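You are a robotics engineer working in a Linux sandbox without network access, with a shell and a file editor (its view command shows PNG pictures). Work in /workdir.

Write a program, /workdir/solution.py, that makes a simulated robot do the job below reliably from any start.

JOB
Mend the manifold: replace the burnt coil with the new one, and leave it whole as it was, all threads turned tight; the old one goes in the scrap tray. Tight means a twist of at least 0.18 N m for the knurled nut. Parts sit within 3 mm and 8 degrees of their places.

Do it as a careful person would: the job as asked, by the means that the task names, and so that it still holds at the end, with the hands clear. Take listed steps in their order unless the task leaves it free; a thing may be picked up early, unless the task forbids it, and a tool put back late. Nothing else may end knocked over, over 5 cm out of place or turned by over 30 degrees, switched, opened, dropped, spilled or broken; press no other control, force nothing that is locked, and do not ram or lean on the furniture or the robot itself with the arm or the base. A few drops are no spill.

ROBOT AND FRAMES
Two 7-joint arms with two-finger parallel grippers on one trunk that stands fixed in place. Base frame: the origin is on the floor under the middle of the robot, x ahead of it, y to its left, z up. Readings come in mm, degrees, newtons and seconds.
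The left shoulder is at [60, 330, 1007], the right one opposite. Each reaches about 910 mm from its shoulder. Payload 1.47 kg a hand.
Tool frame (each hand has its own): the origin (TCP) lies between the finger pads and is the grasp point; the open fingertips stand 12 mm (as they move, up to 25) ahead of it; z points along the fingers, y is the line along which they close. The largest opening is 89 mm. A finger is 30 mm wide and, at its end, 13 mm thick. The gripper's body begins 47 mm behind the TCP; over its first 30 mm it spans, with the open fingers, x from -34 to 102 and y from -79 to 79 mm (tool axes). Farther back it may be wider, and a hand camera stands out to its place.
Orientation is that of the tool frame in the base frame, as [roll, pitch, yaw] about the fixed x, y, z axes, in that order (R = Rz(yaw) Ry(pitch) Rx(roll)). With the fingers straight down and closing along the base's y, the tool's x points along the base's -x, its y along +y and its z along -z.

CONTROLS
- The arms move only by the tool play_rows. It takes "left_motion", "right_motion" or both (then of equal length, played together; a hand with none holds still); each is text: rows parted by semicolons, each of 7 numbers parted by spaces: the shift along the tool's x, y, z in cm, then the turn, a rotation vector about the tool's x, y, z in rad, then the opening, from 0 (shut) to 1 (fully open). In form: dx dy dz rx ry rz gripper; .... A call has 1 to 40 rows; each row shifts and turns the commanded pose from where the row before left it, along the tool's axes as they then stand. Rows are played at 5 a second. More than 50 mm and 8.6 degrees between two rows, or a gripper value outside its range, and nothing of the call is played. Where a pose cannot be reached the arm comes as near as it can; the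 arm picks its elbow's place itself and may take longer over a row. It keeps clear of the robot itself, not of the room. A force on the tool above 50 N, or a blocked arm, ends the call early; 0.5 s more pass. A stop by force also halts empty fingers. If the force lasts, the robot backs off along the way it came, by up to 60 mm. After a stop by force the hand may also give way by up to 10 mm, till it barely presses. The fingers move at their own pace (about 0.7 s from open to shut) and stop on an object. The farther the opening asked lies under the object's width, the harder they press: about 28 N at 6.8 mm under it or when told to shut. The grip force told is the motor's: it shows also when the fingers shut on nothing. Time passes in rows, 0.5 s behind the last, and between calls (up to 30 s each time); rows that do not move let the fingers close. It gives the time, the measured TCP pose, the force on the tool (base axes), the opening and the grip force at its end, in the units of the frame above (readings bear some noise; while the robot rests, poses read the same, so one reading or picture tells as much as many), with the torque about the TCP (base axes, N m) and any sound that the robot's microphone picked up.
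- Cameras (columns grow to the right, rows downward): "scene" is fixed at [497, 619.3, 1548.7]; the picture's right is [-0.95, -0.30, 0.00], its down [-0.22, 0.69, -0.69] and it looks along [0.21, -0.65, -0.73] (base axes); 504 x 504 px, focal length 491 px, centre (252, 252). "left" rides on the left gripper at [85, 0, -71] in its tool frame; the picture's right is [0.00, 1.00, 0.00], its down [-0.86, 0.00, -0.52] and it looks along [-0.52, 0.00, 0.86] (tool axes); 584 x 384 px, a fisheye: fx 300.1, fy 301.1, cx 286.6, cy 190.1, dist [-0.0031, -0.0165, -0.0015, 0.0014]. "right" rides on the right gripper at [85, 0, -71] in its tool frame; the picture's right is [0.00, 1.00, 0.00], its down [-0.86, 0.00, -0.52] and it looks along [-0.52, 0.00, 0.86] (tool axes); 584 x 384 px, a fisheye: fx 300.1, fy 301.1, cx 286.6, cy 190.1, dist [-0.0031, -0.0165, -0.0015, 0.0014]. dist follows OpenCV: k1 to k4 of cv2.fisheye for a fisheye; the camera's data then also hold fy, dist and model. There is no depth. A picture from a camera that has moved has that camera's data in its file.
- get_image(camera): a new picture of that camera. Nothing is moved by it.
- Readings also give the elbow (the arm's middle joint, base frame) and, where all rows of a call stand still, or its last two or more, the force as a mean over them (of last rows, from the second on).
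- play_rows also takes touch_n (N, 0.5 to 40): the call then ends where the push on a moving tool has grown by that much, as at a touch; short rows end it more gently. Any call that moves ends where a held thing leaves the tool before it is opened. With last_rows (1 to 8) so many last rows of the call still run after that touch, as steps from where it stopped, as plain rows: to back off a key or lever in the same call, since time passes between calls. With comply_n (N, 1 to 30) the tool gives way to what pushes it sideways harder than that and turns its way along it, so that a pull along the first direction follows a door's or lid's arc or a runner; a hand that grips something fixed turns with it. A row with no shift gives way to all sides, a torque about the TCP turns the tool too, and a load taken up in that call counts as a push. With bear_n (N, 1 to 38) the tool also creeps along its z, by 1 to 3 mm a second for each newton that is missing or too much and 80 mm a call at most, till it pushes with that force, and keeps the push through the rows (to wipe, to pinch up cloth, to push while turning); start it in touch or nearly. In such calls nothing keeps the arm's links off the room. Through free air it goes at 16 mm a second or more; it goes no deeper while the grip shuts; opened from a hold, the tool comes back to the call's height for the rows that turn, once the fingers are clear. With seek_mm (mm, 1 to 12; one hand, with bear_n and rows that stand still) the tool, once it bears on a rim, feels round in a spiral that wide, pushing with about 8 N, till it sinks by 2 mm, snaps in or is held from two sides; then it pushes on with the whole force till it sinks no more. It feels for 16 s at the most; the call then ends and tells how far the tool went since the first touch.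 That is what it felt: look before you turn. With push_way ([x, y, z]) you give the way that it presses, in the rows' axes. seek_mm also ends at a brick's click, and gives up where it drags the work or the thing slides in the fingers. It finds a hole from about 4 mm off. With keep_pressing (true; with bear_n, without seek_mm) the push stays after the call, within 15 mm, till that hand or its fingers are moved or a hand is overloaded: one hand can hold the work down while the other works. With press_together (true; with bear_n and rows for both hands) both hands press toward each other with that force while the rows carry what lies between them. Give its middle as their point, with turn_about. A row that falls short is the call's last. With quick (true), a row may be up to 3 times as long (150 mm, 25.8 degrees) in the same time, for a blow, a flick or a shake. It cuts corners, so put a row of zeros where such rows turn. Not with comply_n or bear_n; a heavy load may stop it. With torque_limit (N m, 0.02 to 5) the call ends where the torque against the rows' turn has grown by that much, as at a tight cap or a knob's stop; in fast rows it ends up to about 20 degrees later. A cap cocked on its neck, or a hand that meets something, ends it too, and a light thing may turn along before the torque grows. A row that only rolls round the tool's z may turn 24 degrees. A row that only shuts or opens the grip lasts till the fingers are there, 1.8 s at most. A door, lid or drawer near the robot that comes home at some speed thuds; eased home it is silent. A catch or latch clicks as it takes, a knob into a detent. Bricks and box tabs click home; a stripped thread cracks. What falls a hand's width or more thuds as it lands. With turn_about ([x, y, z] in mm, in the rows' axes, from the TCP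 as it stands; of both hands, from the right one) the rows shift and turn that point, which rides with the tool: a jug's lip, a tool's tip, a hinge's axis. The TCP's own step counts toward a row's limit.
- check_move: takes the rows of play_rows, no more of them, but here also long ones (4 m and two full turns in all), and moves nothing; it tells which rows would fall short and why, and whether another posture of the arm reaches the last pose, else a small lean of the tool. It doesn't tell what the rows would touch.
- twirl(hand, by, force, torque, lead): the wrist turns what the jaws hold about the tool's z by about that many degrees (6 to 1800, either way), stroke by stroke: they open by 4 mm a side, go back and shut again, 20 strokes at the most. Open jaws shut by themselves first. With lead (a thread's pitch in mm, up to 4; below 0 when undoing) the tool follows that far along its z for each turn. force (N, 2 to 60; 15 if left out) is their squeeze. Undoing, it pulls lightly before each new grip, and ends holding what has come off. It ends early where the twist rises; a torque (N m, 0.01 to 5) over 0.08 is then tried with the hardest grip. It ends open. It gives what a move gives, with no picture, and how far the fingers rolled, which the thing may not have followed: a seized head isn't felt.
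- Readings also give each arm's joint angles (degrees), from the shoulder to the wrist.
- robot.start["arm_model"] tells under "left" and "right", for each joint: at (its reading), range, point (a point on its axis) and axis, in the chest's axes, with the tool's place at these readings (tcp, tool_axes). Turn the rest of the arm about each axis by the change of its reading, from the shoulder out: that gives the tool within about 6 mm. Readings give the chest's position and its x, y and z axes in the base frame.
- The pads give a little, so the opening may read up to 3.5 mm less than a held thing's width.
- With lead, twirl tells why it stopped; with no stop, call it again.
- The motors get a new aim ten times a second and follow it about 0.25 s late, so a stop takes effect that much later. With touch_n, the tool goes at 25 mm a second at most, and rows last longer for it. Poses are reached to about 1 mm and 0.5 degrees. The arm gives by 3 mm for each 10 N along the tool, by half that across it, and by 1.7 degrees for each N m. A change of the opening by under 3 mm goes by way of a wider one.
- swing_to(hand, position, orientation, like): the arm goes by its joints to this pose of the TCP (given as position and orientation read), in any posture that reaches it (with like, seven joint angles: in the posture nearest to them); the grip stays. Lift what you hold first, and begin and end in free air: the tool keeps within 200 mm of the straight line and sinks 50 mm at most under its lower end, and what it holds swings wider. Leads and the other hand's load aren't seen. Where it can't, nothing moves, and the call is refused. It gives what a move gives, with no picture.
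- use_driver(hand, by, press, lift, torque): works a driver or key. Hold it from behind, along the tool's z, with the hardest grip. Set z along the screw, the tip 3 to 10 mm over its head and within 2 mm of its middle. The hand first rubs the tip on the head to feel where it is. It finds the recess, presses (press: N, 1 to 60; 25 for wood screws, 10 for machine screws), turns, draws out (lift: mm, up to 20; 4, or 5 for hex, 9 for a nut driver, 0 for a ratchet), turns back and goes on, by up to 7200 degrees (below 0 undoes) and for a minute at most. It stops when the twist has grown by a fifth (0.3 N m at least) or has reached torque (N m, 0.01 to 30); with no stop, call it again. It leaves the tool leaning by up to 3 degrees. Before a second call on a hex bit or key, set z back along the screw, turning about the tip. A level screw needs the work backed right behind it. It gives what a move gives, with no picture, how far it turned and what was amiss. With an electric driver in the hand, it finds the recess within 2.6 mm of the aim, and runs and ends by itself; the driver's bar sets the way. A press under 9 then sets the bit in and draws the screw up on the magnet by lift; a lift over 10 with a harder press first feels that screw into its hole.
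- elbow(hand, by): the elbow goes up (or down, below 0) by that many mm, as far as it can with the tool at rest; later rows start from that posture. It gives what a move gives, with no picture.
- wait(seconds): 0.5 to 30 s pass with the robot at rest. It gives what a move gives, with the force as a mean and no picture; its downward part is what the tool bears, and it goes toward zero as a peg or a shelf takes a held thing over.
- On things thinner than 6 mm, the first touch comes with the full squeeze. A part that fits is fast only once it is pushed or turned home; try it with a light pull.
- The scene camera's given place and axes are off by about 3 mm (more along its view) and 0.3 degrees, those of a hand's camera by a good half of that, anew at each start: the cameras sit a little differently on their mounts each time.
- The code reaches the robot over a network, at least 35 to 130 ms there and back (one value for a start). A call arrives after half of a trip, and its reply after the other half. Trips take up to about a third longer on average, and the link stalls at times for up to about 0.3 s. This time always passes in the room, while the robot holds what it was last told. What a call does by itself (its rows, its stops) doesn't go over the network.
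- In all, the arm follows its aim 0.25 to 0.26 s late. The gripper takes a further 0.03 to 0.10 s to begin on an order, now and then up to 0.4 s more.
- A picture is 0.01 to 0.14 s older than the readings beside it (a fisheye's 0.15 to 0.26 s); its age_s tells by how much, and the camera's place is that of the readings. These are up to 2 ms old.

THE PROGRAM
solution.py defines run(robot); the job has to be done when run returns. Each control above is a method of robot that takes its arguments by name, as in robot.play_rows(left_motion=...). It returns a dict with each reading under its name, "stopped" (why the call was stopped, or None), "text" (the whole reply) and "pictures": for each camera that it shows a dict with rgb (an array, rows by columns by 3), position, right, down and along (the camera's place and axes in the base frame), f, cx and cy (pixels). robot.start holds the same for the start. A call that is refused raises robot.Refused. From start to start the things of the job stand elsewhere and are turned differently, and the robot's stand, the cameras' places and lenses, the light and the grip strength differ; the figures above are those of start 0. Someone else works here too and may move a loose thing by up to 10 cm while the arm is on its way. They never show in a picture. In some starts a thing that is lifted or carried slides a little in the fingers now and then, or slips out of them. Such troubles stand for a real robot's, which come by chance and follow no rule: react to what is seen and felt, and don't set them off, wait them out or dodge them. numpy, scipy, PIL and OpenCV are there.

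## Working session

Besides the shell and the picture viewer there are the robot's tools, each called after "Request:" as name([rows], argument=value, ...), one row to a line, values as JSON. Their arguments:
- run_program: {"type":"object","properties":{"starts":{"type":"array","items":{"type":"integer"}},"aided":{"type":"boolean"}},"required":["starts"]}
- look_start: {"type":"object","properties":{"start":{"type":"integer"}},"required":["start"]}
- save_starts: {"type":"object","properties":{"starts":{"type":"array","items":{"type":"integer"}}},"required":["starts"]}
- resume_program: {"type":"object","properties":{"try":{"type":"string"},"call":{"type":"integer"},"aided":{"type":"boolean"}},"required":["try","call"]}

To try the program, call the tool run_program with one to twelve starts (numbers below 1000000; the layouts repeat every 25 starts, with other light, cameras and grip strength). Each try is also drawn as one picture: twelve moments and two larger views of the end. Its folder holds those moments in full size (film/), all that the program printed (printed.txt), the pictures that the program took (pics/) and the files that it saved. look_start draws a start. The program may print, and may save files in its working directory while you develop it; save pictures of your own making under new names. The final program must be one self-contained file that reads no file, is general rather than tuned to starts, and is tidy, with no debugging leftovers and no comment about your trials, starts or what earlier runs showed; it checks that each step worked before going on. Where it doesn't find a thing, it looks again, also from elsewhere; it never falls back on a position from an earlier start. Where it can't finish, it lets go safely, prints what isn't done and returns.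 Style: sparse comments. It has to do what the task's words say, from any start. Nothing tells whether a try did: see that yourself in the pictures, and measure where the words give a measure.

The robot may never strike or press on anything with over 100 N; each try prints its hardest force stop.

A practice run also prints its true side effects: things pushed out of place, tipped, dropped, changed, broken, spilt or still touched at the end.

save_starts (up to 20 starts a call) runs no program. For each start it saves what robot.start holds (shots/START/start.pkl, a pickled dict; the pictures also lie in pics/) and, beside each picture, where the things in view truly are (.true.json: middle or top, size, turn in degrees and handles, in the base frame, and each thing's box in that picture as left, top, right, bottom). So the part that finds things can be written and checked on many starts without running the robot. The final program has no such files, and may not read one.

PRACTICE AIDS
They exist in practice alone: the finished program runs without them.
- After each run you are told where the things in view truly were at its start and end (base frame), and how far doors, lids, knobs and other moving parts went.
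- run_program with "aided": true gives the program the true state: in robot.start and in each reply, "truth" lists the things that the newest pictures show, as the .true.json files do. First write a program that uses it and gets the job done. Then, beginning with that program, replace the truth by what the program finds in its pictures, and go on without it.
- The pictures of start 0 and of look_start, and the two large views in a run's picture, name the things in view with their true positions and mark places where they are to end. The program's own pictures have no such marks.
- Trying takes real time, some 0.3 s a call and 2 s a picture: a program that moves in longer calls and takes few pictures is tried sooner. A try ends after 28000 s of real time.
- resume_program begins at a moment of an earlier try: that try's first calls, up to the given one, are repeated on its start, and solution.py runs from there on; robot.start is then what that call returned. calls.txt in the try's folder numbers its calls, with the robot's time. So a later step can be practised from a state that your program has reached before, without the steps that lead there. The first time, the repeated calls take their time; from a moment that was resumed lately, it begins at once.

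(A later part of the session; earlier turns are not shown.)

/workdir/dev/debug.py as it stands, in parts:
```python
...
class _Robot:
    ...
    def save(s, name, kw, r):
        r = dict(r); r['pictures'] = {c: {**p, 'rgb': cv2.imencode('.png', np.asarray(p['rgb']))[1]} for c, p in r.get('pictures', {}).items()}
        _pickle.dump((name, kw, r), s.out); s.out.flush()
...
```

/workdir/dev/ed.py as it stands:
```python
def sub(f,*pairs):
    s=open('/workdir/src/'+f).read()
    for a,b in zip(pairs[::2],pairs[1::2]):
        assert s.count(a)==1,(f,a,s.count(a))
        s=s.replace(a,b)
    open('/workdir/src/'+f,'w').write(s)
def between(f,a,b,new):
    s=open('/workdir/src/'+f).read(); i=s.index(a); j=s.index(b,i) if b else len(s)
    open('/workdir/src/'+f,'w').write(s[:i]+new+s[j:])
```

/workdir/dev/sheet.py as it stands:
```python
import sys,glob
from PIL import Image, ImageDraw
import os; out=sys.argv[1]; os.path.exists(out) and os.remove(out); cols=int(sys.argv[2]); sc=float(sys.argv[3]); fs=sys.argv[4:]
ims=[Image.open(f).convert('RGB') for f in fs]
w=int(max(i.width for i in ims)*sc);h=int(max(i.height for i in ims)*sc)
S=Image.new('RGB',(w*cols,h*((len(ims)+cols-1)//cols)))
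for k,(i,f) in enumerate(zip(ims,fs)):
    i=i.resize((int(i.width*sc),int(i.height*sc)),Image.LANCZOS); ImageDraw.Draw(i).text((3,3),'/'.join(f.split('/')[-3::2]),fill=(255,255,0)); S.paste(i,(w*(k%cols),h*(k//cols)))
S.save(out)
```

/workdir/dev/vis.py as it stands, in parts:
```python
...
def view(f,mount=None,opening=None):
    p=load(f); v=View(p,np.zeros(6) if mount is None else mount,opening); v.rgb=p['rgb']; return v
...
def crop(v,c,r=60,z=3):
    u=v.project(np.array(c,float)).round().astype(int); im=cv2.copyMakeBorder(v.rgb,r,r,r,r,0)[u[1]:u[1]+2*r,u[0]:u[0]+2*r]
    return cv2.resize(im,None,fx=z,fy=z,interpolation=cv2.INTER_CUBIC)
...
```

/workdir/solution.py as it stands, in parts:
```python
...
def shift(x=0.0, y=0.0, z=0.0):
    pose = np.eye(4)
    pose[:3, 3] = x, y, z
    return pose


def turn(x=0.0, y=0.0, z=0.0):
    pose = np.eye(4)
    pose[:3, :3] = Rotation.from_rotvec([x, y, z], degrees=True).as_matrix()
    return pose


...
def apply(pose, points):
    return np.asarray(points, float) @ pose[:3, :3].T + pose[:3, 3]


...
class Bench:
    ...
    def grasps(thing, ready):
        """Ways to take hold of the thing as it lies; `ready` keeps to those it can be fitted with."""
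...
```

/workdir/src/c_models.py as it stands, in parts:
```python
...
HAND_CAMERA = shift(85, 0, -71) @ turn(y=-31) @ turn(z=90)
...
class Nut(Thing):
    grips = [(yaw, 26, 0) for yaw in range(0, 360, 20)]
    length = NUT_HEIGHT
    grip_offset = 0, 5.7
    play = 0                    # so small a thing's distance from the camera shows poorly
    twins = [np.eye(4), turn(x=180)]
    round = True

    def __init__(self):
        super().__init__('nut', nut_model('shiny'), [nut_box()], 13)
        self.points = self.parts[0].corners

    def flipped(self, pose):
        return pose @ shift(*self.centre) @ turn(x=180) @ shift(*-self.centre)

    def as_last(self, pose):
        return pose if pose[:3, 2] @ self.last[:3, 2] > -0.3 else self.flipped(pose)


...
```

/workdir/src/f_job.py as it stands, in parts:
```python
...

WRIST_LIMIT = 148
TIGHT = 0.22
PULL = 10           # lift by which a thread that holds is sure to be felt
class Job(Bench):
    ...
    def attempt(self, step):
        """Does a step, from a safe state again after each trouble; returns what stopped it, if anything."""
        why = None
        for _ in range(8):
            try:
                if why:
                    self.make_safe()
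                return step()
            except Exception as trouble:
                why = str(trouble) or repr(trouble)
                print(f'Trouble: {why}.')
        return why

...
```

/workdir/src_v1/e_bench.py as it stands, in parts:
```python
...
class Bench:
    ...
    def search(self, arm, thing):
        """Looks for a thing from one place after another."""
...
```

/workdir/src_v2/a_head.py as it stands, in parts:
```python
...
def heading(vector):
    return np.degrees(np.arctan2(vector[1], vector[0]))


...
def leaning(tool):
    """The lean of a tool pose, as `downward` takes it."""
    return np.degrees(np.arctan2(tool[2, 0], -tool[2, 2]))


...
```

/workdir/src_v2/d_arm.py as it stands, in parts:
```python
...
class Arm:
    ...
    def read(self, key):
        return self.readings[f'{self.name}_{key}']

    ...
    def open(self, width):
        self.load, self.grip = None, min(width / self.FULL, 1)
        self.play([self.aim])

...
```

View /workdir/dev/v.png

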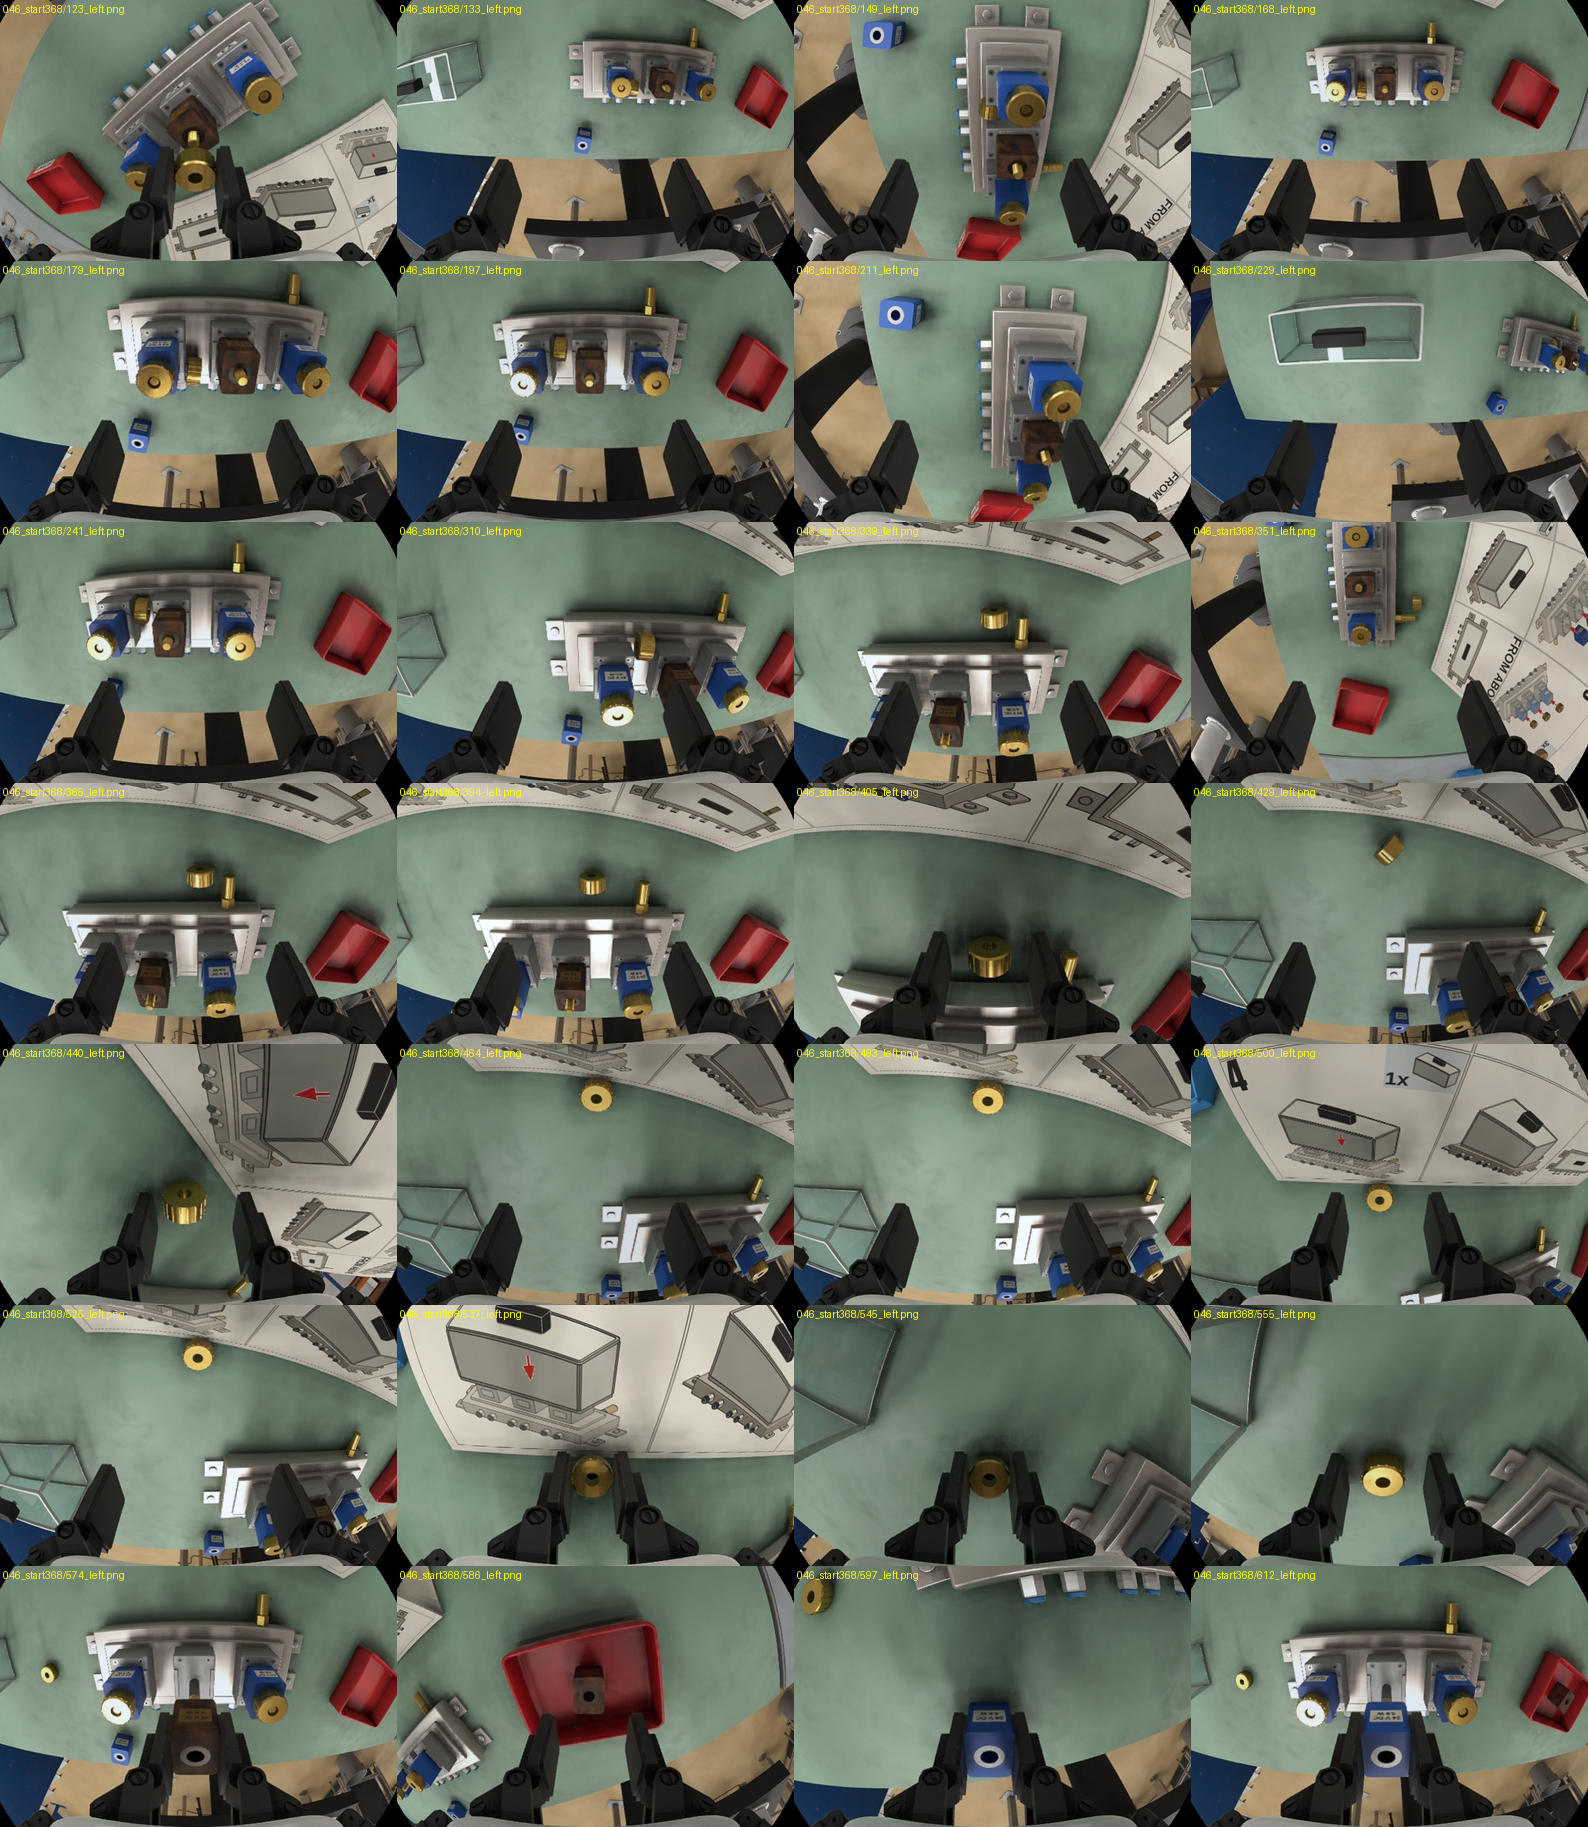

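```bash
cd /workdir && P=runs/046_start368/pics; python3 dev/sheet.py dev/v.png 3 0.9 $(for n in 401 405 408 436 440 443; do echo $P/${n}_left.png; done); cat > dev/tmp.py <<'E'
from vis import *
P='runs/046_start368/pics/'
for n in (401,405,408,436,440,443,500,504,532,537,540):
    v=view(P+'%d_left.png'%n); t=v.given@inv(HAND_CAMERA); print(n,t[:3,3],'lean %.0f'%leaning(t),'side %.2f'%t[2,1],'yaw %.0f'%heading(t[:3,1]))
E
dev/py dev/tmp.py
```

```text
401 [752.99 129.5  841.65] lean 8 side -0.01 yaw -89
405 [750.8  130.09 771.84] lean 8 side -0.01 yaw -89
408 [750.91 130.19 771.73] lean 8 side -0.01 yaw -89
436 [803.03 273.91 845.29] lean -1 side 0.48 yaw -43
440 [803.13 272.59 776.93] lean -1 side 0.48 yaw -43
443 [803.15 272.69 777.22] lean -1 side 0.48 yaw -43
500 [817.4  286.16 839.93] lean 31 side 0.07 yaw -97
504 [817.49 286.77 770.43] lean 31 side 0.07 yaw -97
532 [814.95 285.91 842.12] lean 44 side 0.04 yaw -97
537 [815.73 285.98 771.72] lean 44 side 0.04 yaw -97
540 [814.34 286.09 879.02] lean 44 side 0.04 yaw -97
```

View /workdir/dev/v.png

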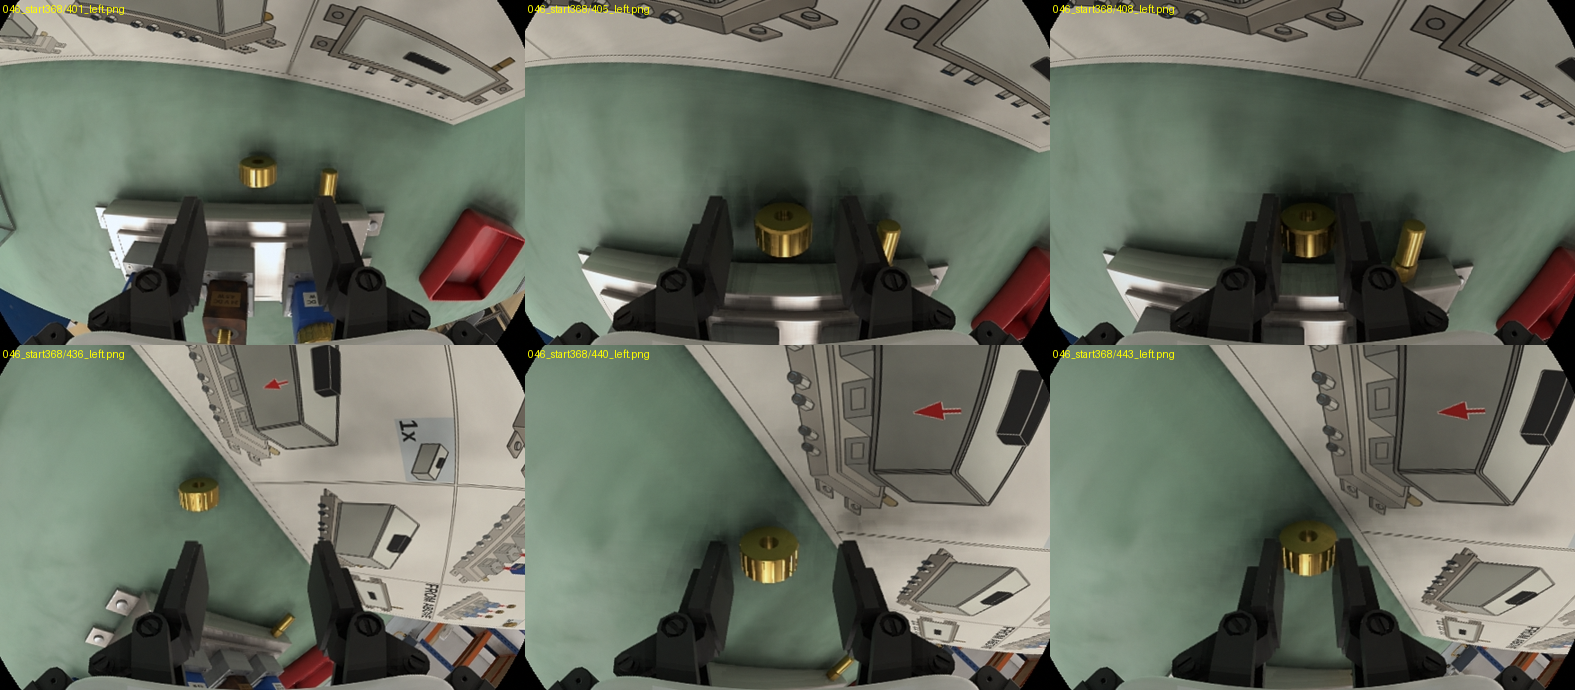

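```bash
cd /workdir && python3 - <<'E'
import glob,re
for f in sorted(glob.glob('runs/*/log.txt')):
    L=open(f).read().split('\n'); tilt=None
    for i,l in enumerate(L):
        m=re.search(r'= (locate|sight) \S+ nut \(.* t([\d.]+)\)',l)
        if m: tilt=float(m.group(2))
        if re.search(r' grasp \w+ nut ',l) and tilt and 60<tilt<120:
            out='?'
            for k in L[i+1:i+80]:
                if 'TROUBLE' in k: out=k.split('TROUBLE')[1]; break
                if ' release ' in k: out='released'; break
            held=next((re.search(r'held (\(.*?\))',k).group(1) for k in L[i+1:i+80] if 'nut held' in k),'')
            print(f.split('/')[1],l.split()[0],tilt,re.search(r'nut (\(.*?\)) ([\d.]+)',l).groups(),held,out); tilt=None
E
```

```text
022_start5 250 90.8 ('(673.9 252.7 773.1 y-57.7 t138.3)', '26') (-0.2 0.1 -26.4 y129.0 t47.3) released
022_start5 369 89.7 ('(682.6 236.4 772.7 y52.3 t139.5)', '26') (0.9 -0.6 -26.2 y68.9 t47.9) released
038_start113 320 89.9 ('(676.3 351.5 772.3 y-67.8 t123.8)', '26') (5.2 0.2 -24.1 y98.0 t36.7) released
038_start115 312 89.9 ('(687.3 401.3 772.9 y-57.5 t157.6)', '26') (-3.8 -0.2 -23.0 y-0.2 t69.7) released
038_start115 346 109.3 ('(681.8 403.3 767.5 y9.4 t125.7)', '26') (0.3 0.0 -20.9 y-71.6 t54.9) released
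039_start226 191 89.8 ('(632.4 331.2 773.0 y-92.3 t134.1)', '26') (-1.1 -0.0 -26.1 y148.6 t53.5) released
```

```bash
cd /workdir && cat > dev/tmp2.py <<'E'
exec(open('/workdir/dev/ed.py').read())
sub('c_models.py', """    grip_offset = 0, 5.7
""", "")
sub('f_job.py', """        for _ in range(8):
            try:""", """        for _ in range(ATTEMPTS):
            try:""", """WRIST_LIMIT = 148
""", """ATTEMPTS = 12       # at each step
WRIST_LIMIT = 148
""")
E
python3 dev/tmp2.py && dev/build final && diff dev/final_046.py solution.py; cp solution.py dev/final_047.py
cat > dev/tmp.py <<'E'
from vis import *
n=Nut()
for name,pose in [('flat',shift(600,300,740)),('rim',shift(600,300,753)@turn(y=90)@shift(z=-6.5))]:
    n.pose=pose
    for off in (5.7,0):
        n.grip_offset=0,off
        for ready in (True,False):
            g=sorted(Bench.grasps(n,ready),key=lambda x:x[1])
            if g: print(name,off,ready,len(g),['lean %.0f depth %.1f c%.0f'%(leaning(t),apply(inv(t)@pose,n.centre)[2],c) for t,c,o in g[:1]+g[len(g)//20:][:1]+g[len(g)//4:][:1]])
E
dev/py dev/tmp.py
```

```text
1619 solution.py
587d586
<     grip_offset = 0, 5.7
1273a1273
> ATTEMPTS = 12       # at each step
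1579c1579
<         for _ in range(8):
---
>         for _ in range(ATTEMPTS):
flat 5.7 True 18 ['lean -0 depth 20.3 c0', 'lean -0 depth 20.3 c0', 'lean -0 depth 20.3 c0']
flat 5.7 False 1836 ['lean -0 depth 20.3 c0', 'lean 15 depth 23.5 c6', 'lean -10 depth 21.4 c14']
flat 0 True 18 ['lean -0 depth 20.3 c0', 'lean -0 depth 20.3 c0', 'lean -0 depth 20.3 c0']
flat 0 False 1836 ['lean -0 depth 20.3 c0', 'lean 15 depth 23.5 c6', 'lean -10 depth 21.4 c14']
rim 5.7 False 810 ['lean 55 depth 18.4 c14', 'lean 55 depth 23.5 c31', 'lean -20 depth 24.2 c45']
rim 0 False 810 ['lean 55 depth 18.4 c14', 'lean 55 depth 23.5 c31', 'lean -20 depth 24.2 c45']
```

Request:
run_program(starts=[369,370,371,372,373,374,375,376,377,378,379,380])

```text
start 369: the program ran to its end; ended at 441 s after 272 calls; force stops 0; side effects: none; picture: runs/047_start369/film.png
truly, at the start (base frame, mm): coil middle [675.0, 108.0, 812.0], turned -90.0 degrees; new coil middle [600.0, 348.0, 756.0], turned -128.0 degrees; coil middle [675.0, -8.0, 812.0], turned -90.0 degrees; clear hood middle [675.0, 50.0, 819.0], turned -90.0 degrees; knurled nut middle [675.0, 108.0, 834.0], turned -90.0 degrees; knurled nut middle [675.0, 50.0, 834.0], turned -90.0 degrees; knurled nut middle [675.0, -8.0, 834.0], turned -90.0 degrees; burnt coil middle [675.0, 50.0, 812.0], turned -90.0 degrees; scrap tray top [662.0, -195.0, 744.0], turned -84.0 degrees
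truly, at the end (base frame, mm): coil middle [675.0, 108.0, 812.0], turned -90.0 degrees; new coil middle [675.0, 50.0, 812.0], turned -92.0 degrees; coil middle [675.0, -8.0, 812.0], turned -90.0 degrees; clear hood middle [675.0, 49.0, 819.0], turned -90.0 degrees; knurled nut middle [675.0, 108.0, 834.0], turned -90.0 degrees; knurled nut middle [675.0, 50.0, 834.0], turned -149.0 degrees; knurled nut middle [675.0, -8.0, 834.0], turned -90.0 degrees; burnt coil middle [664.0, -197.0, 760.0], turned 105.0 degrees; scrap tray top [662.0, -195.0, 744.0], turned -84.0 degrees
The nut is tight at 0.30 N m.
The manifold is mended.

start 370: the program ran to its end; ended at 423 s after 272 calls; force stops 0; side effects: none; picture: runs/047_start370/film.png
truly, at the start (base frame, mm): coil middle [675.0, 108.0, 812.0], turned -90.0 degrees; new coil middle [543.0, 210.0, 756.0], turned -125.0 degrees; coil middle [675.0, -8.0, 812.0], turned -90.0 degrees; clear hood middle [675.0, 50.0, 819.0], turned -90.0 degrees; knurled nut middle [675.0, 108.0, 834.0], turned -90.0 degrees; knurled nut middle [675.0, 50.0, 834.0], turned -90.0 degrees; knurled nut middle [675.0, -8.0, 834.0], turned -90.0 degrees; burnt coil middle [675.0, 50.0, 812.0], turned -90.0 degrees; scrap tray top [719.0, -196.0, 744.0], turned -81.0 degrees
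truly, at the end (base frame, mm): coil middle [675.0, 108.0, 812.0], turned -90.0 degrees; new coil middle [676.0, 50.0, 812.0], turned -93.0 degrees; coil middle [675.0, -8.0, 812.0], turned -90.0 degrees; clear hood middle [676.0, 51.0, 819.0], turned -90.0 degrees; knurled nut middle [675.0, 108.0, 834.0], turned -90.0 degrees; knurled nut middle [675.0, 50.0, 834.0], turned -90.0 degrees; knurled nut middle [675.0, -8.0, 834.0], turned -90.0 degrees; burnt coil middle [720.0, -196.0, 760.0], turned -90.0 degrees; scrap tray top [719.0, -196.0, 744.0], turned -81.0 degrees
The nut is tight at 0.28 N m.
The manifold is mended.

start 371: the program ran to its end; ended at 419 s after 271 calls; force stops 0; side effects: none; picture: runs/047_start371/film.png
truly, at the start (base frame, mm): coil middle [675.0, 208.0, 812.0], turned -90.0 degrees; new coil middle [715.0, 340.0, 756.0], turned -80.0 degrees; coil middle [675.0, 92.0, 812.0], turned -90.0 degrees; clear hood middle [675.0, 150.0, 819.0], turned -90.0 degrees; knurled nut middle [675.0, 208.0, 834.0], turned -90.0 degrees; knurled nut middle [675.0, 150.0, 834.0], turned -90.0 degrees; knurled nut middle [675.0, 92.0, 834.0], turned -90.0 degrees; burnt coil middle [675.0, 150.0, 812.0], turned -90.0 degrees; scrap tray top [599.0, -58.0, 744.0], turned -128.0 degrees; scrap tray middle [599.0, -58.0, 757.0], turned -128.0 degrees
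truly, at the end (base frame, mm): coil middle [675.0, 208.0, 812.0], turned -90.0 degrees; new coil middle [675.0, 150.0, 812.0], turned -91.0 degrees; coil middle [675.0, 92.0, 812.0], turned -90.0 degrees; clear hood middle [674.0, 150.0, 819.0], turned -90.0 degrees; knurled nut middle [675.0, 208.0, 834.0], turned -90.0 degrees; knurled nut middle [675.0, 150.0, 834.0], turned -81.0 degrees; knurled nut middle [675.0, 92.0, 834.0], turned -90.0 degrees; burnt coil middle [597.0, -53.0, 760.0], turned 150.0 degrees; scrap tray top [599.0, -58.0, 744.0], turned -128.0 degrees
The nut is tight at 0.29 N m.
The manifold is mended.

start 372: the program ran to its end; ended at 386 s after 254 calls; force stops 0; side effects: none; picture: runs/047_start372/film.png
truly, at the start (base frame, mm): coil middle [725.0, 258.0, 812.0], turned -90.0 degrees; new coil middle [574.0, 475.0, 756.0], turned -161.0 degrees; coil middle [725.0, 142.0, 812.0], turned -90.0 degrees; clear hood middle [725.0, 200.0, 819.0], turned -90.0 degrees; knurled nut middle [725.0, 258.0, 834.0], turned -90.0 degrees; knurled nut middle [725.0, 200.0, 834.0], turned -90.0 degrees; knurled nut middle [725.0, 142.0, 834.0], turned -90.0 degrees; burnt coil middle [725.0, 200.0, 812.0], turned -90.0 degrees; scrap tray top [637.0, -69.0, 744.0], turned -102.0 degrees; scrap tray middle [637.0, -69.0, 757.0], turned -102.0 degrees
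truly, at the end (base frame, mm): coil middle [725.0, 258.0, 812.0], turned -90.0 degrees; new coil middle [724.0, 200.0, 812.0], turned 87.0 degrees; coil middle [725.0, 142.0, 812.0], turned -90.0 degrees; clear hood middle [726.0, 201.0, 819.0], turned -90.0 degrees; knurled nut middle [725.0, 258.0, 834.0], turned -90.0 degrees; knurled nut middle [725.0, 200.0, 834.0], turned 165.0 degrees; knurled nut middle [725.0, 142.0, 834.0], turned -90.0 degrees; burnt coil middle [635.0, -66.0, 760.0], turned 165.0 degrees; scrap tray top [637.0, -69.0, 744.0], turned -102.0 degrees
The nut is tight at 0.29 N m.
The manifold is mended.

start 373: the program ran to its end; ended at 485 s after 288 calls; force stops 0; side effects: none; picture: runs/047_start373/film.png
truly, at the start (base frame, mm): coil middle [675.0, 158.0, 812.0], turned -90.0 degrees; new coil middle [722.0, 354.0, 756.0], turned 54.0 degrees; coil middle [675.0, 42.0, 812.0], turned -90.0 degrees; clear hood middle [675.0, 100.0, 819.0], turned -90.0 degrees; knurled nut middle [675.0, 158.0, 834.0], turned -90.0 degrees; knurled nut middle [675.0, 100.0, 834.0], turned -90.0 degrees; knurled nut middle [675.0, 42.0, 834.0], turned -90.0 degrees; burnt coil middle [675.0, 100.0, 812.0], turned -90.0 degrees; scrap tray top [749.0, -187.0, 744.0], turned -54.0 degrees
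truly, at the end (base frame, mm): coil middle [675.0, 158.0, 812.0], turned -90.0 degrees; new coil middle [675.0, 100.0, 812.0], turned 87.0 degrees; coil middle [675.0, 42.0, 812.0], turned -90.0 degrees; clear hood middle [674.0, 101.0, 819.0], turned -90.0 degrees; knurled nut middle [675.0, 158.0, 834.0], turned -90.0 degrees; knurled nut middle [675.0, 100.0, 834.0], turned -153.0 degrees; knurled nut middle [675.0, 42.0, 834.0], turned -90.0 degrees; burnt coil middle [755.0, -147.0, 761.0], turned -65.0 degrees; scrap tray top [748.0, -187.0, 744.0], turned -54.0 degrees
Trouble: the burnt coil slipped out of the fingers.
The nut is tight at 0.29 N m.
The manifold is mended.

start 374: the program ran to its end; ended at 944 s after 610 calls; force stops 0; side effects: none; picture: runs/047_start374/film.png
truly, at the start (base frame, mm): coil middle [675.0, 108.0, 812.0], turned -90.0 degrees; new coil middle [547.0, -4.0, 756.0], turned -78.0 degrees; coil middle [675.0, -8.0, 812.0], turned -90.0 degrees; clear hood middle [675.0, 50.0, 819.0], turned -90.0 degrees; knurled nut middle [675.0, 108.0, 834.0], turned -90.0 degrees; knurled nut middle [675.0, 50.0, 834.0], turned -90.0 degrees; knurled nut middle [675.0, -8.0, 834.0], turned -90.0 degrees; burnt coil middle [675.0, 50.0, 812.0], turned -90.0 degrees; scrap tray top [664.0, -166.0, 744.0], turned -89.0 degrees
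truly, at the end (base frame, mm): coil middle [675.0, 108.0, 812.0], turned -90.0 degrees; new coil middle [676.0, 50.0, 812.0], turned 87.0 degrees; coil middle [675.0, -8.0, 812.0], turned -90.0 degrees; clear hood middle [676.0, 51.0, 819.0], turned -90.0 degrees; knurled nut middle [675.0, 108.0, 834.0], turned -90.0 degrees; knurled nut middle [675.0, 50.0, 834.0], turned 141.0 degrees; knurled nut middle [675.0, -8.0, 834.0], turned -90.0 degrees; burnt coil middle [673.0, -168.0, 760.0], turned -15.0 degrees; scrap tray top [664.0, -166.0, 744.0], turned -89.0 degrees
Trouble: the hood slipped out of the fingers.
Trouble: the nut slipped out of the fingers.
Trouble: the new coil slipped out of the fingers.
Trouble: the nut slipped out of the fingers.
Trouble: the fingers missed the nut.
Trouble: the nut slipped out of the fingers.
The nut is tight at 0.29 N m.
Trouble: the hood slipped out of the fingers.
The manifold is mended.

start 375: the program ran to its end; ended at 1158 s after 781 calls; force stops 0; side effects: none; picture: runs/047_start375/film.png
truly, at the start (base frame, mm): coil middle [725.0, 208.0, 812.0], turned -90.0 degrees; new coil middle [578.0, 136.0, 756.0], turned -35.0 degrees; coil middle [725.0, 92.0, 812.0], turned -90.0 degrees; clear hood middle [725.0, 150.0, 819.0], turned -90.0 degrees; knurled nut middle [725.0, 208.0, 834.0], turned -90.0 degrees; knurled nut middle [725.0, 150.0, 834.0], turned -90.0 degrees; knurled nut middle [725.0, 92.0, 834.0], turned -90.0 degrees; burnt coil middle [725.0, 150.0, 812.0], turned -90.0 degrees; scrap tray top [603.0, -95.0, 744.0], turned -91.0 degrees; scrap tray middle [603.0, -95.0, 757.0], turned -91.0 degrees
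truly, at the end (base frame, mm): coil middle [725.0, 208.0, 812.0], turned -90.0 degrees; new coil middle [725.0, 150.0, 812.0], turned -91.0 degrees; coil middle [725.0, 92.0, 812.0], turned -90.0 degrees; clear hood middle [725.0, 150.0, 819.0], turned -90.0 degrees; knurled nut middle [725.0, 208.0, 834.0], turned -90.0 degrees; knurled nut middle [725.0, 150.0, 834.0], turned 23.0 degrees; knurled nut middle [725.0, 92.0, 834.0], turned -90.0 degrees; burnt coil middle [604.0, -97.0, 760.0], turned -84.0 degrees; scrap tray top [603.0, -95.0, 744.0], turned -91.0 degrees
Trouble: the hood slipped out of the fingers.
Trouble: the burnt coil slipped out of the fingers.
Trouble: the nut slipped out of the fingers.
Trouble: the nut slides over the thread: it is the wrong way up.
Trouble: the nut slipped out of the fingers.
Trouble: the nut slipped out of the fingers.
The nut is tight at 0.30 N m.
The manifold is mended.

start 376: the program ran to its end; ended at 397 s after 258 calls; force stops 0; side effects: none; picture: runs/047_start376/film.png
truly, at the start (base frame, mm): coil middle [675.0, 208.0, 812.0], turned -90.0 degrees; new coil middle [724.0, 350.0, 756.0], turned 73.0 degrees; coil middle [675.0, 92.0, 812.0], turned -90.0 degrees; clear hood middle [675.0, 150.0, 819.0], turned -90.0 degrees; knurled nut middle [675.0, 208.0, 834.0], turned -90.0 degrees; knurled nut middle [675.0, 150.0, 834.0], turned -90.0 degrees; knurled nut middle [675.0, 92.0, 834.0], turned -90.0 degrees; burnt coil middle [675.0, 150.0, 812.0], turned -90.0 degrees; scrap tray top [638.0, -126.0, 744.0], turned -60.0 degrees; scrap tray middle [638.0, -126.0, 757.0], turned -60.0 degrees
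truly, at the end (base frame, mm): coil middle [675.0, 208.0, 812.0], turned -90.0 degrees; new coil middle [676.0, 150.0, 812.0], turned 90.0 degrees; coil middle [675.0, 92.0, 812.0], turned -90.0 degrees; clear hood middle [676.0, 149.0, 819.0], turned -90.0 degrees; knurled nut middle [675.0, 208.0, 834.0], turned -90.0 degrees; knurled nut middle [675.0, 150.0, 834.0], turned -157.0 degrees; knurled nut middle [675.0, 92.0, 834.0], turned -90.0 degrees; burnt coil middle [637.0, -129.0, 760.0], turned -165.0 degrees; scrap tray top [638.0, -126.0, 744.0], turned -60.0 degrees
The nut is tight at 0.36 N m.
The manifold is mended.

start 377: the program ran to its end; ended at 474 s after 273 calls; force stops 0; side effects: none; picture: runs/047_start377/film.png
truly, at the start (base frame, mm): coil middle [725.0, 208.0, 812.0], turned -90.0 degrees; new coil middle [733.0, 338.0, 756.0], turned 124.0 degrees; coil middle [725.0, 92.0, 812.0], turned -90.0 degrees; clear hood middle [725.0, 150.0, 819.0], turned -90.0 degrees; knurled nut middle [725.0, 208.0, 834.0], turned -90.0 degrees; knurled nut middle [725.0, 150.0, 834.0], turned -90.0 degrees; knurled nut middle [725.0, 92.0, 834.0], turned -90.0 degrees; burnt coil middle [725.0, 150.0, 812.0], turned -90.0 degrees; scrap tray top [719.0, -103.0, 744.0], turned -66.0 degrees; scrap tray middle [719.0, -103.0, 757.0], turned -66.0 degrees
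truly, at the end (base frame, mm): coil middle [725.0, 208.0, 812.0], turned -90.0 degrees; new coil middle [724.0, 150.0, 812.0], turned 87.0 degrees; coil middle [725.0, 92.0, 812.0], turned -90.0 degrees; clear hood middle [725.0, 149.0, 819.0], turned -90.0 degrees; knurled nut middle [725.0, 208.0, 834.0], turned -90.0 degrees; knurled nut middle [725.0, 150.0, 834.0], turned 24.0 degrees; knurled nut middle [725.0, 92.0, 834.0], turned -90.0 degrees; burnt coil middle [723.0, -106.0, 760.0], turned -15.0 degrees; scrap tray top [719.0, -103.0, 744.0], turned -66.0 degrees
The nut is tight at 0.27 N m.
The manifold is mended.

start 378: the program ran to its end; ended at 483 s after 310 calls; force stops 0; side effects: none; picture: runs/047_start378/film.png
truly, at the start (base frame, mm): coil middle [675.0, 308.0, 812.0], turned -90.0 degrees; new coil middle [748.0, 466.0, 756.0], turned 102.0 degrees; coil middle [675.0, 192.0, 812.0], turned -90.0 degrees; clear hood middle [675.0, 250.0, 819.0], turned -90.0 degrees; knurled nut middle [675.0, 308.0, 834.0], turned -90.0 degrees; knurled nut middle [675.0, 250.0, 834.0], turned -90.0 degrees; knurled nut middle [675.0, 192.0, 834.0], turned -90.0 degrees; burnt coil middle [675.0, 250.0, 812.0], turned -90.0 degrees; scrap tray top [711.0, 17.0, 744.0], turned -60.0 degrees; scrap tray middle [711.0, 17.0, 757.0], turned -60.0 degrees
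truly, at the end (base frame, mm): coil middle [675.0, 308.0, 812.0], turned -90.0 degrees; new coil middle [675.0, 250.0, 812.0], turned 90.0 degrees; coil middle [675.0, 192.0, 812.0], turned -90.0 degrees; clear hood middle [676.0, 251.0, 819.0], turned -90.0 degrees; knurled nut middle [675.0, 308.0, 834.0], turned -90.0 degrees; knurled nut middle [675.0, 250.0, 834.0], turned -159.0 degrees; knurled nut middle [675.0, 192.0, 834.0], turned -90.0 degrees; burnt coil middle [711.0, 14.0, 760.0], turned -150.0 degrees; scrap tray top [711.0, 17.0, 744.0], turned -60.0 degrees
Trouble: the hood slipped out of the fingers.
The nut is tight at 0.32 N m.
Trouble: the hood slipped out of the fingers.
The manifold is mended.

start 379: the program ran to its end; ended at 456 s after 274 calls; force stops 0; side effects: none; picture: runs/047_start379/film.png
truly, at the start (base frame, mm): coil middle [675.0, 108.0, 812.0], turned -90.0 degrees; new coil middle [577.0, -2.0, 756.0], turned 166.0 degrees; coil middle [675.0, -8.0, 812.0], turned -90.0 degrees; clear hood middle [675.0, 50.0, 819.0], turned -90.0 degrees; knurled nut middle [675.0, 108.0, 834.0], turned -90.0 degrees; knurled nut middle [675.0, 50.0, 834.0], turned -90.0 degrees; knurled nut middle [675.0, -8.0, 834.0], turned -90.0 degrees; burnt coil middle [675.0, 50.0, 812.0], turned -90.0 degrees; scrap tray top [721.0, -255.0, 744.0], turned -73.0 degrees; scrap tray middle [721.0, -255.0, 757.0], turned -73.0 degrees
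truly, at the end (base frame, mm): coil middle [675.0, 108.0, 812.0], turned -90.0 degrees; new coil middle [675.0, 50.0, 812.0], turned -88.0 degrees; coil middle [675.0, -8.0, 812.0], turned -90.0 degrees; clear hood middle [675.0, 49.0, 819.0], turned -90.0 degrees; knurled nut middle [675.0, 108.0, 834.0], turned -90.0 degrees; knurled nut middle [675.0, 50.0, 834.0], turned 120.0 degrees; knurled nut middle [675.0, -8.0, 834.0], turned -90.0 degrees; burnt coil middle [723.0, -259.0, 760.0], turned -75.0 degrees; scrap tray top [721.0, -255.0, 744.0], turned -73.0 degrees
The nut is tight at 0.29 N m.
The manifold is mended.

start 380: the program ran to its end; ended at 612 s after 408 calls; force stops 0; side effects: none; picture: runs/047_start380/film.png
truly, at the start (base frame, mm): coil middle [675.0, 108.0, 812.0], turned -90.0 degrees; new coil middle [542.0, 93.0, 756.0], turned 98.0 degrees; coil middle [675.0, -8.0, 812.0], turned -90.0 degrees; clear hood middle [675.0, 50.0, 819.0], turned -90.0 degrees; knurled nut middle [675.0, 108.0, 834.0], turned -90.0 degrees; knurled nut middle [675.0, 50.0, 834.0], turned -90.0 degrees; knurled nut middle [675.0, -8.0, 834.0], turned -90.0 degrees; burnt coil middle [675.0, 50.0, 812.0], turned -90.0 degrees; scrap tray top [685.0, -224.0, 744.0], turned -120.0 degrees
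truly, at the end (base frame, mm): coil middle [675.0, 108.0, 812.0], turned -90.0 degrees; new coil middle [675.0, 50.0, 812.0], turned 90.0 degrees; coil middle [675.0, -8.0, 812.0], turned -90.0 degrees; clear hood middle [675.0, 49.0, 819.0], turned -90.0 degrees; knurled nut middle [675.0, 108.0, 834.0], turned -90.0 degrees; knurled nut middle [675.0, 50.0, 834.0], turned -149.0 degrees; knurled nut middle [675.0, -8.0, 834.0], turned -90.0 degrees; burnt coil middle [686.0, -224.0, 760.0], turned -105.0 degrees; scrap tray top [685.0, -224.0, 744.0], turned -120.0 degrees
Trouble: the hood slipped out of the fingers.
Trouble: the hood slipped out of the fingers.
Trouble: the hood slipped out of the fingers.
Trouble: the fingers missed the hood.
The nut is tight at 0.33 N m.
The manifold is mended.
```

View /workdir/runs/047_start375/film.png

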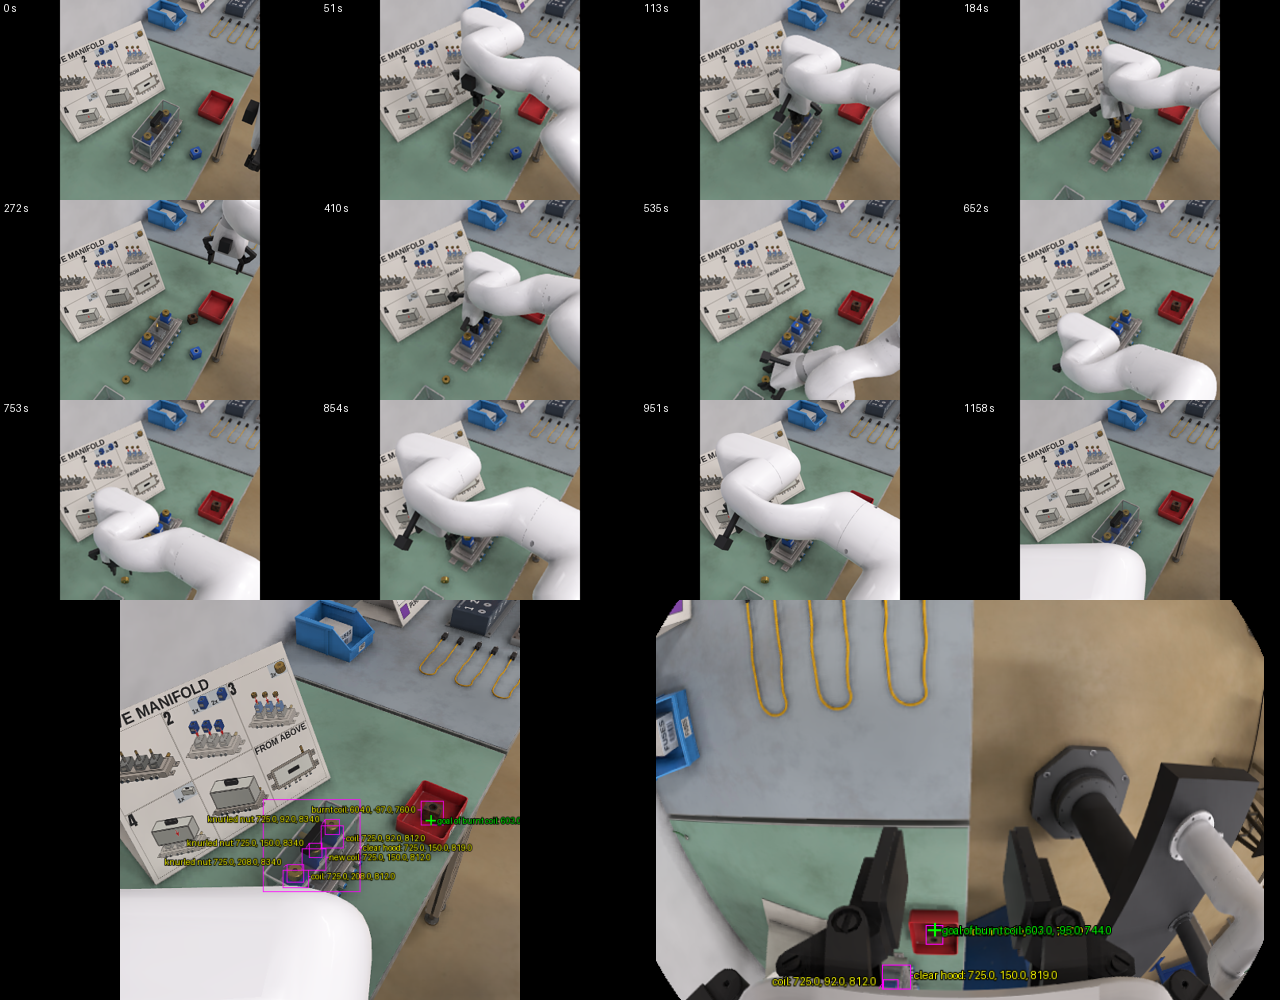

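```bash
cd /workdir; ls runs/047_start373/film | tr '\n' ' '; python3 - <<'E'
from PIL import Image
import glob
S=Image.new('RGB',(1600,1050))
for k,s in enumerate(range(369,381)):
    im=Image.open(f'runs/047_start{s}/film.png').convert('RGB').crop((120,600,520,950))
    S.paste(im,(400*(k%4),350*(k//4)))
S.save('dev/v.png')
E
```

```text
00_0s.png 01_29s.png 02_49s.png 03_75s.png 04_99s.png 05_127s.png 06_160s.png 07_206s.png 08_255s.png 09_322s.png 10_400s.png 11_485s.png 
```

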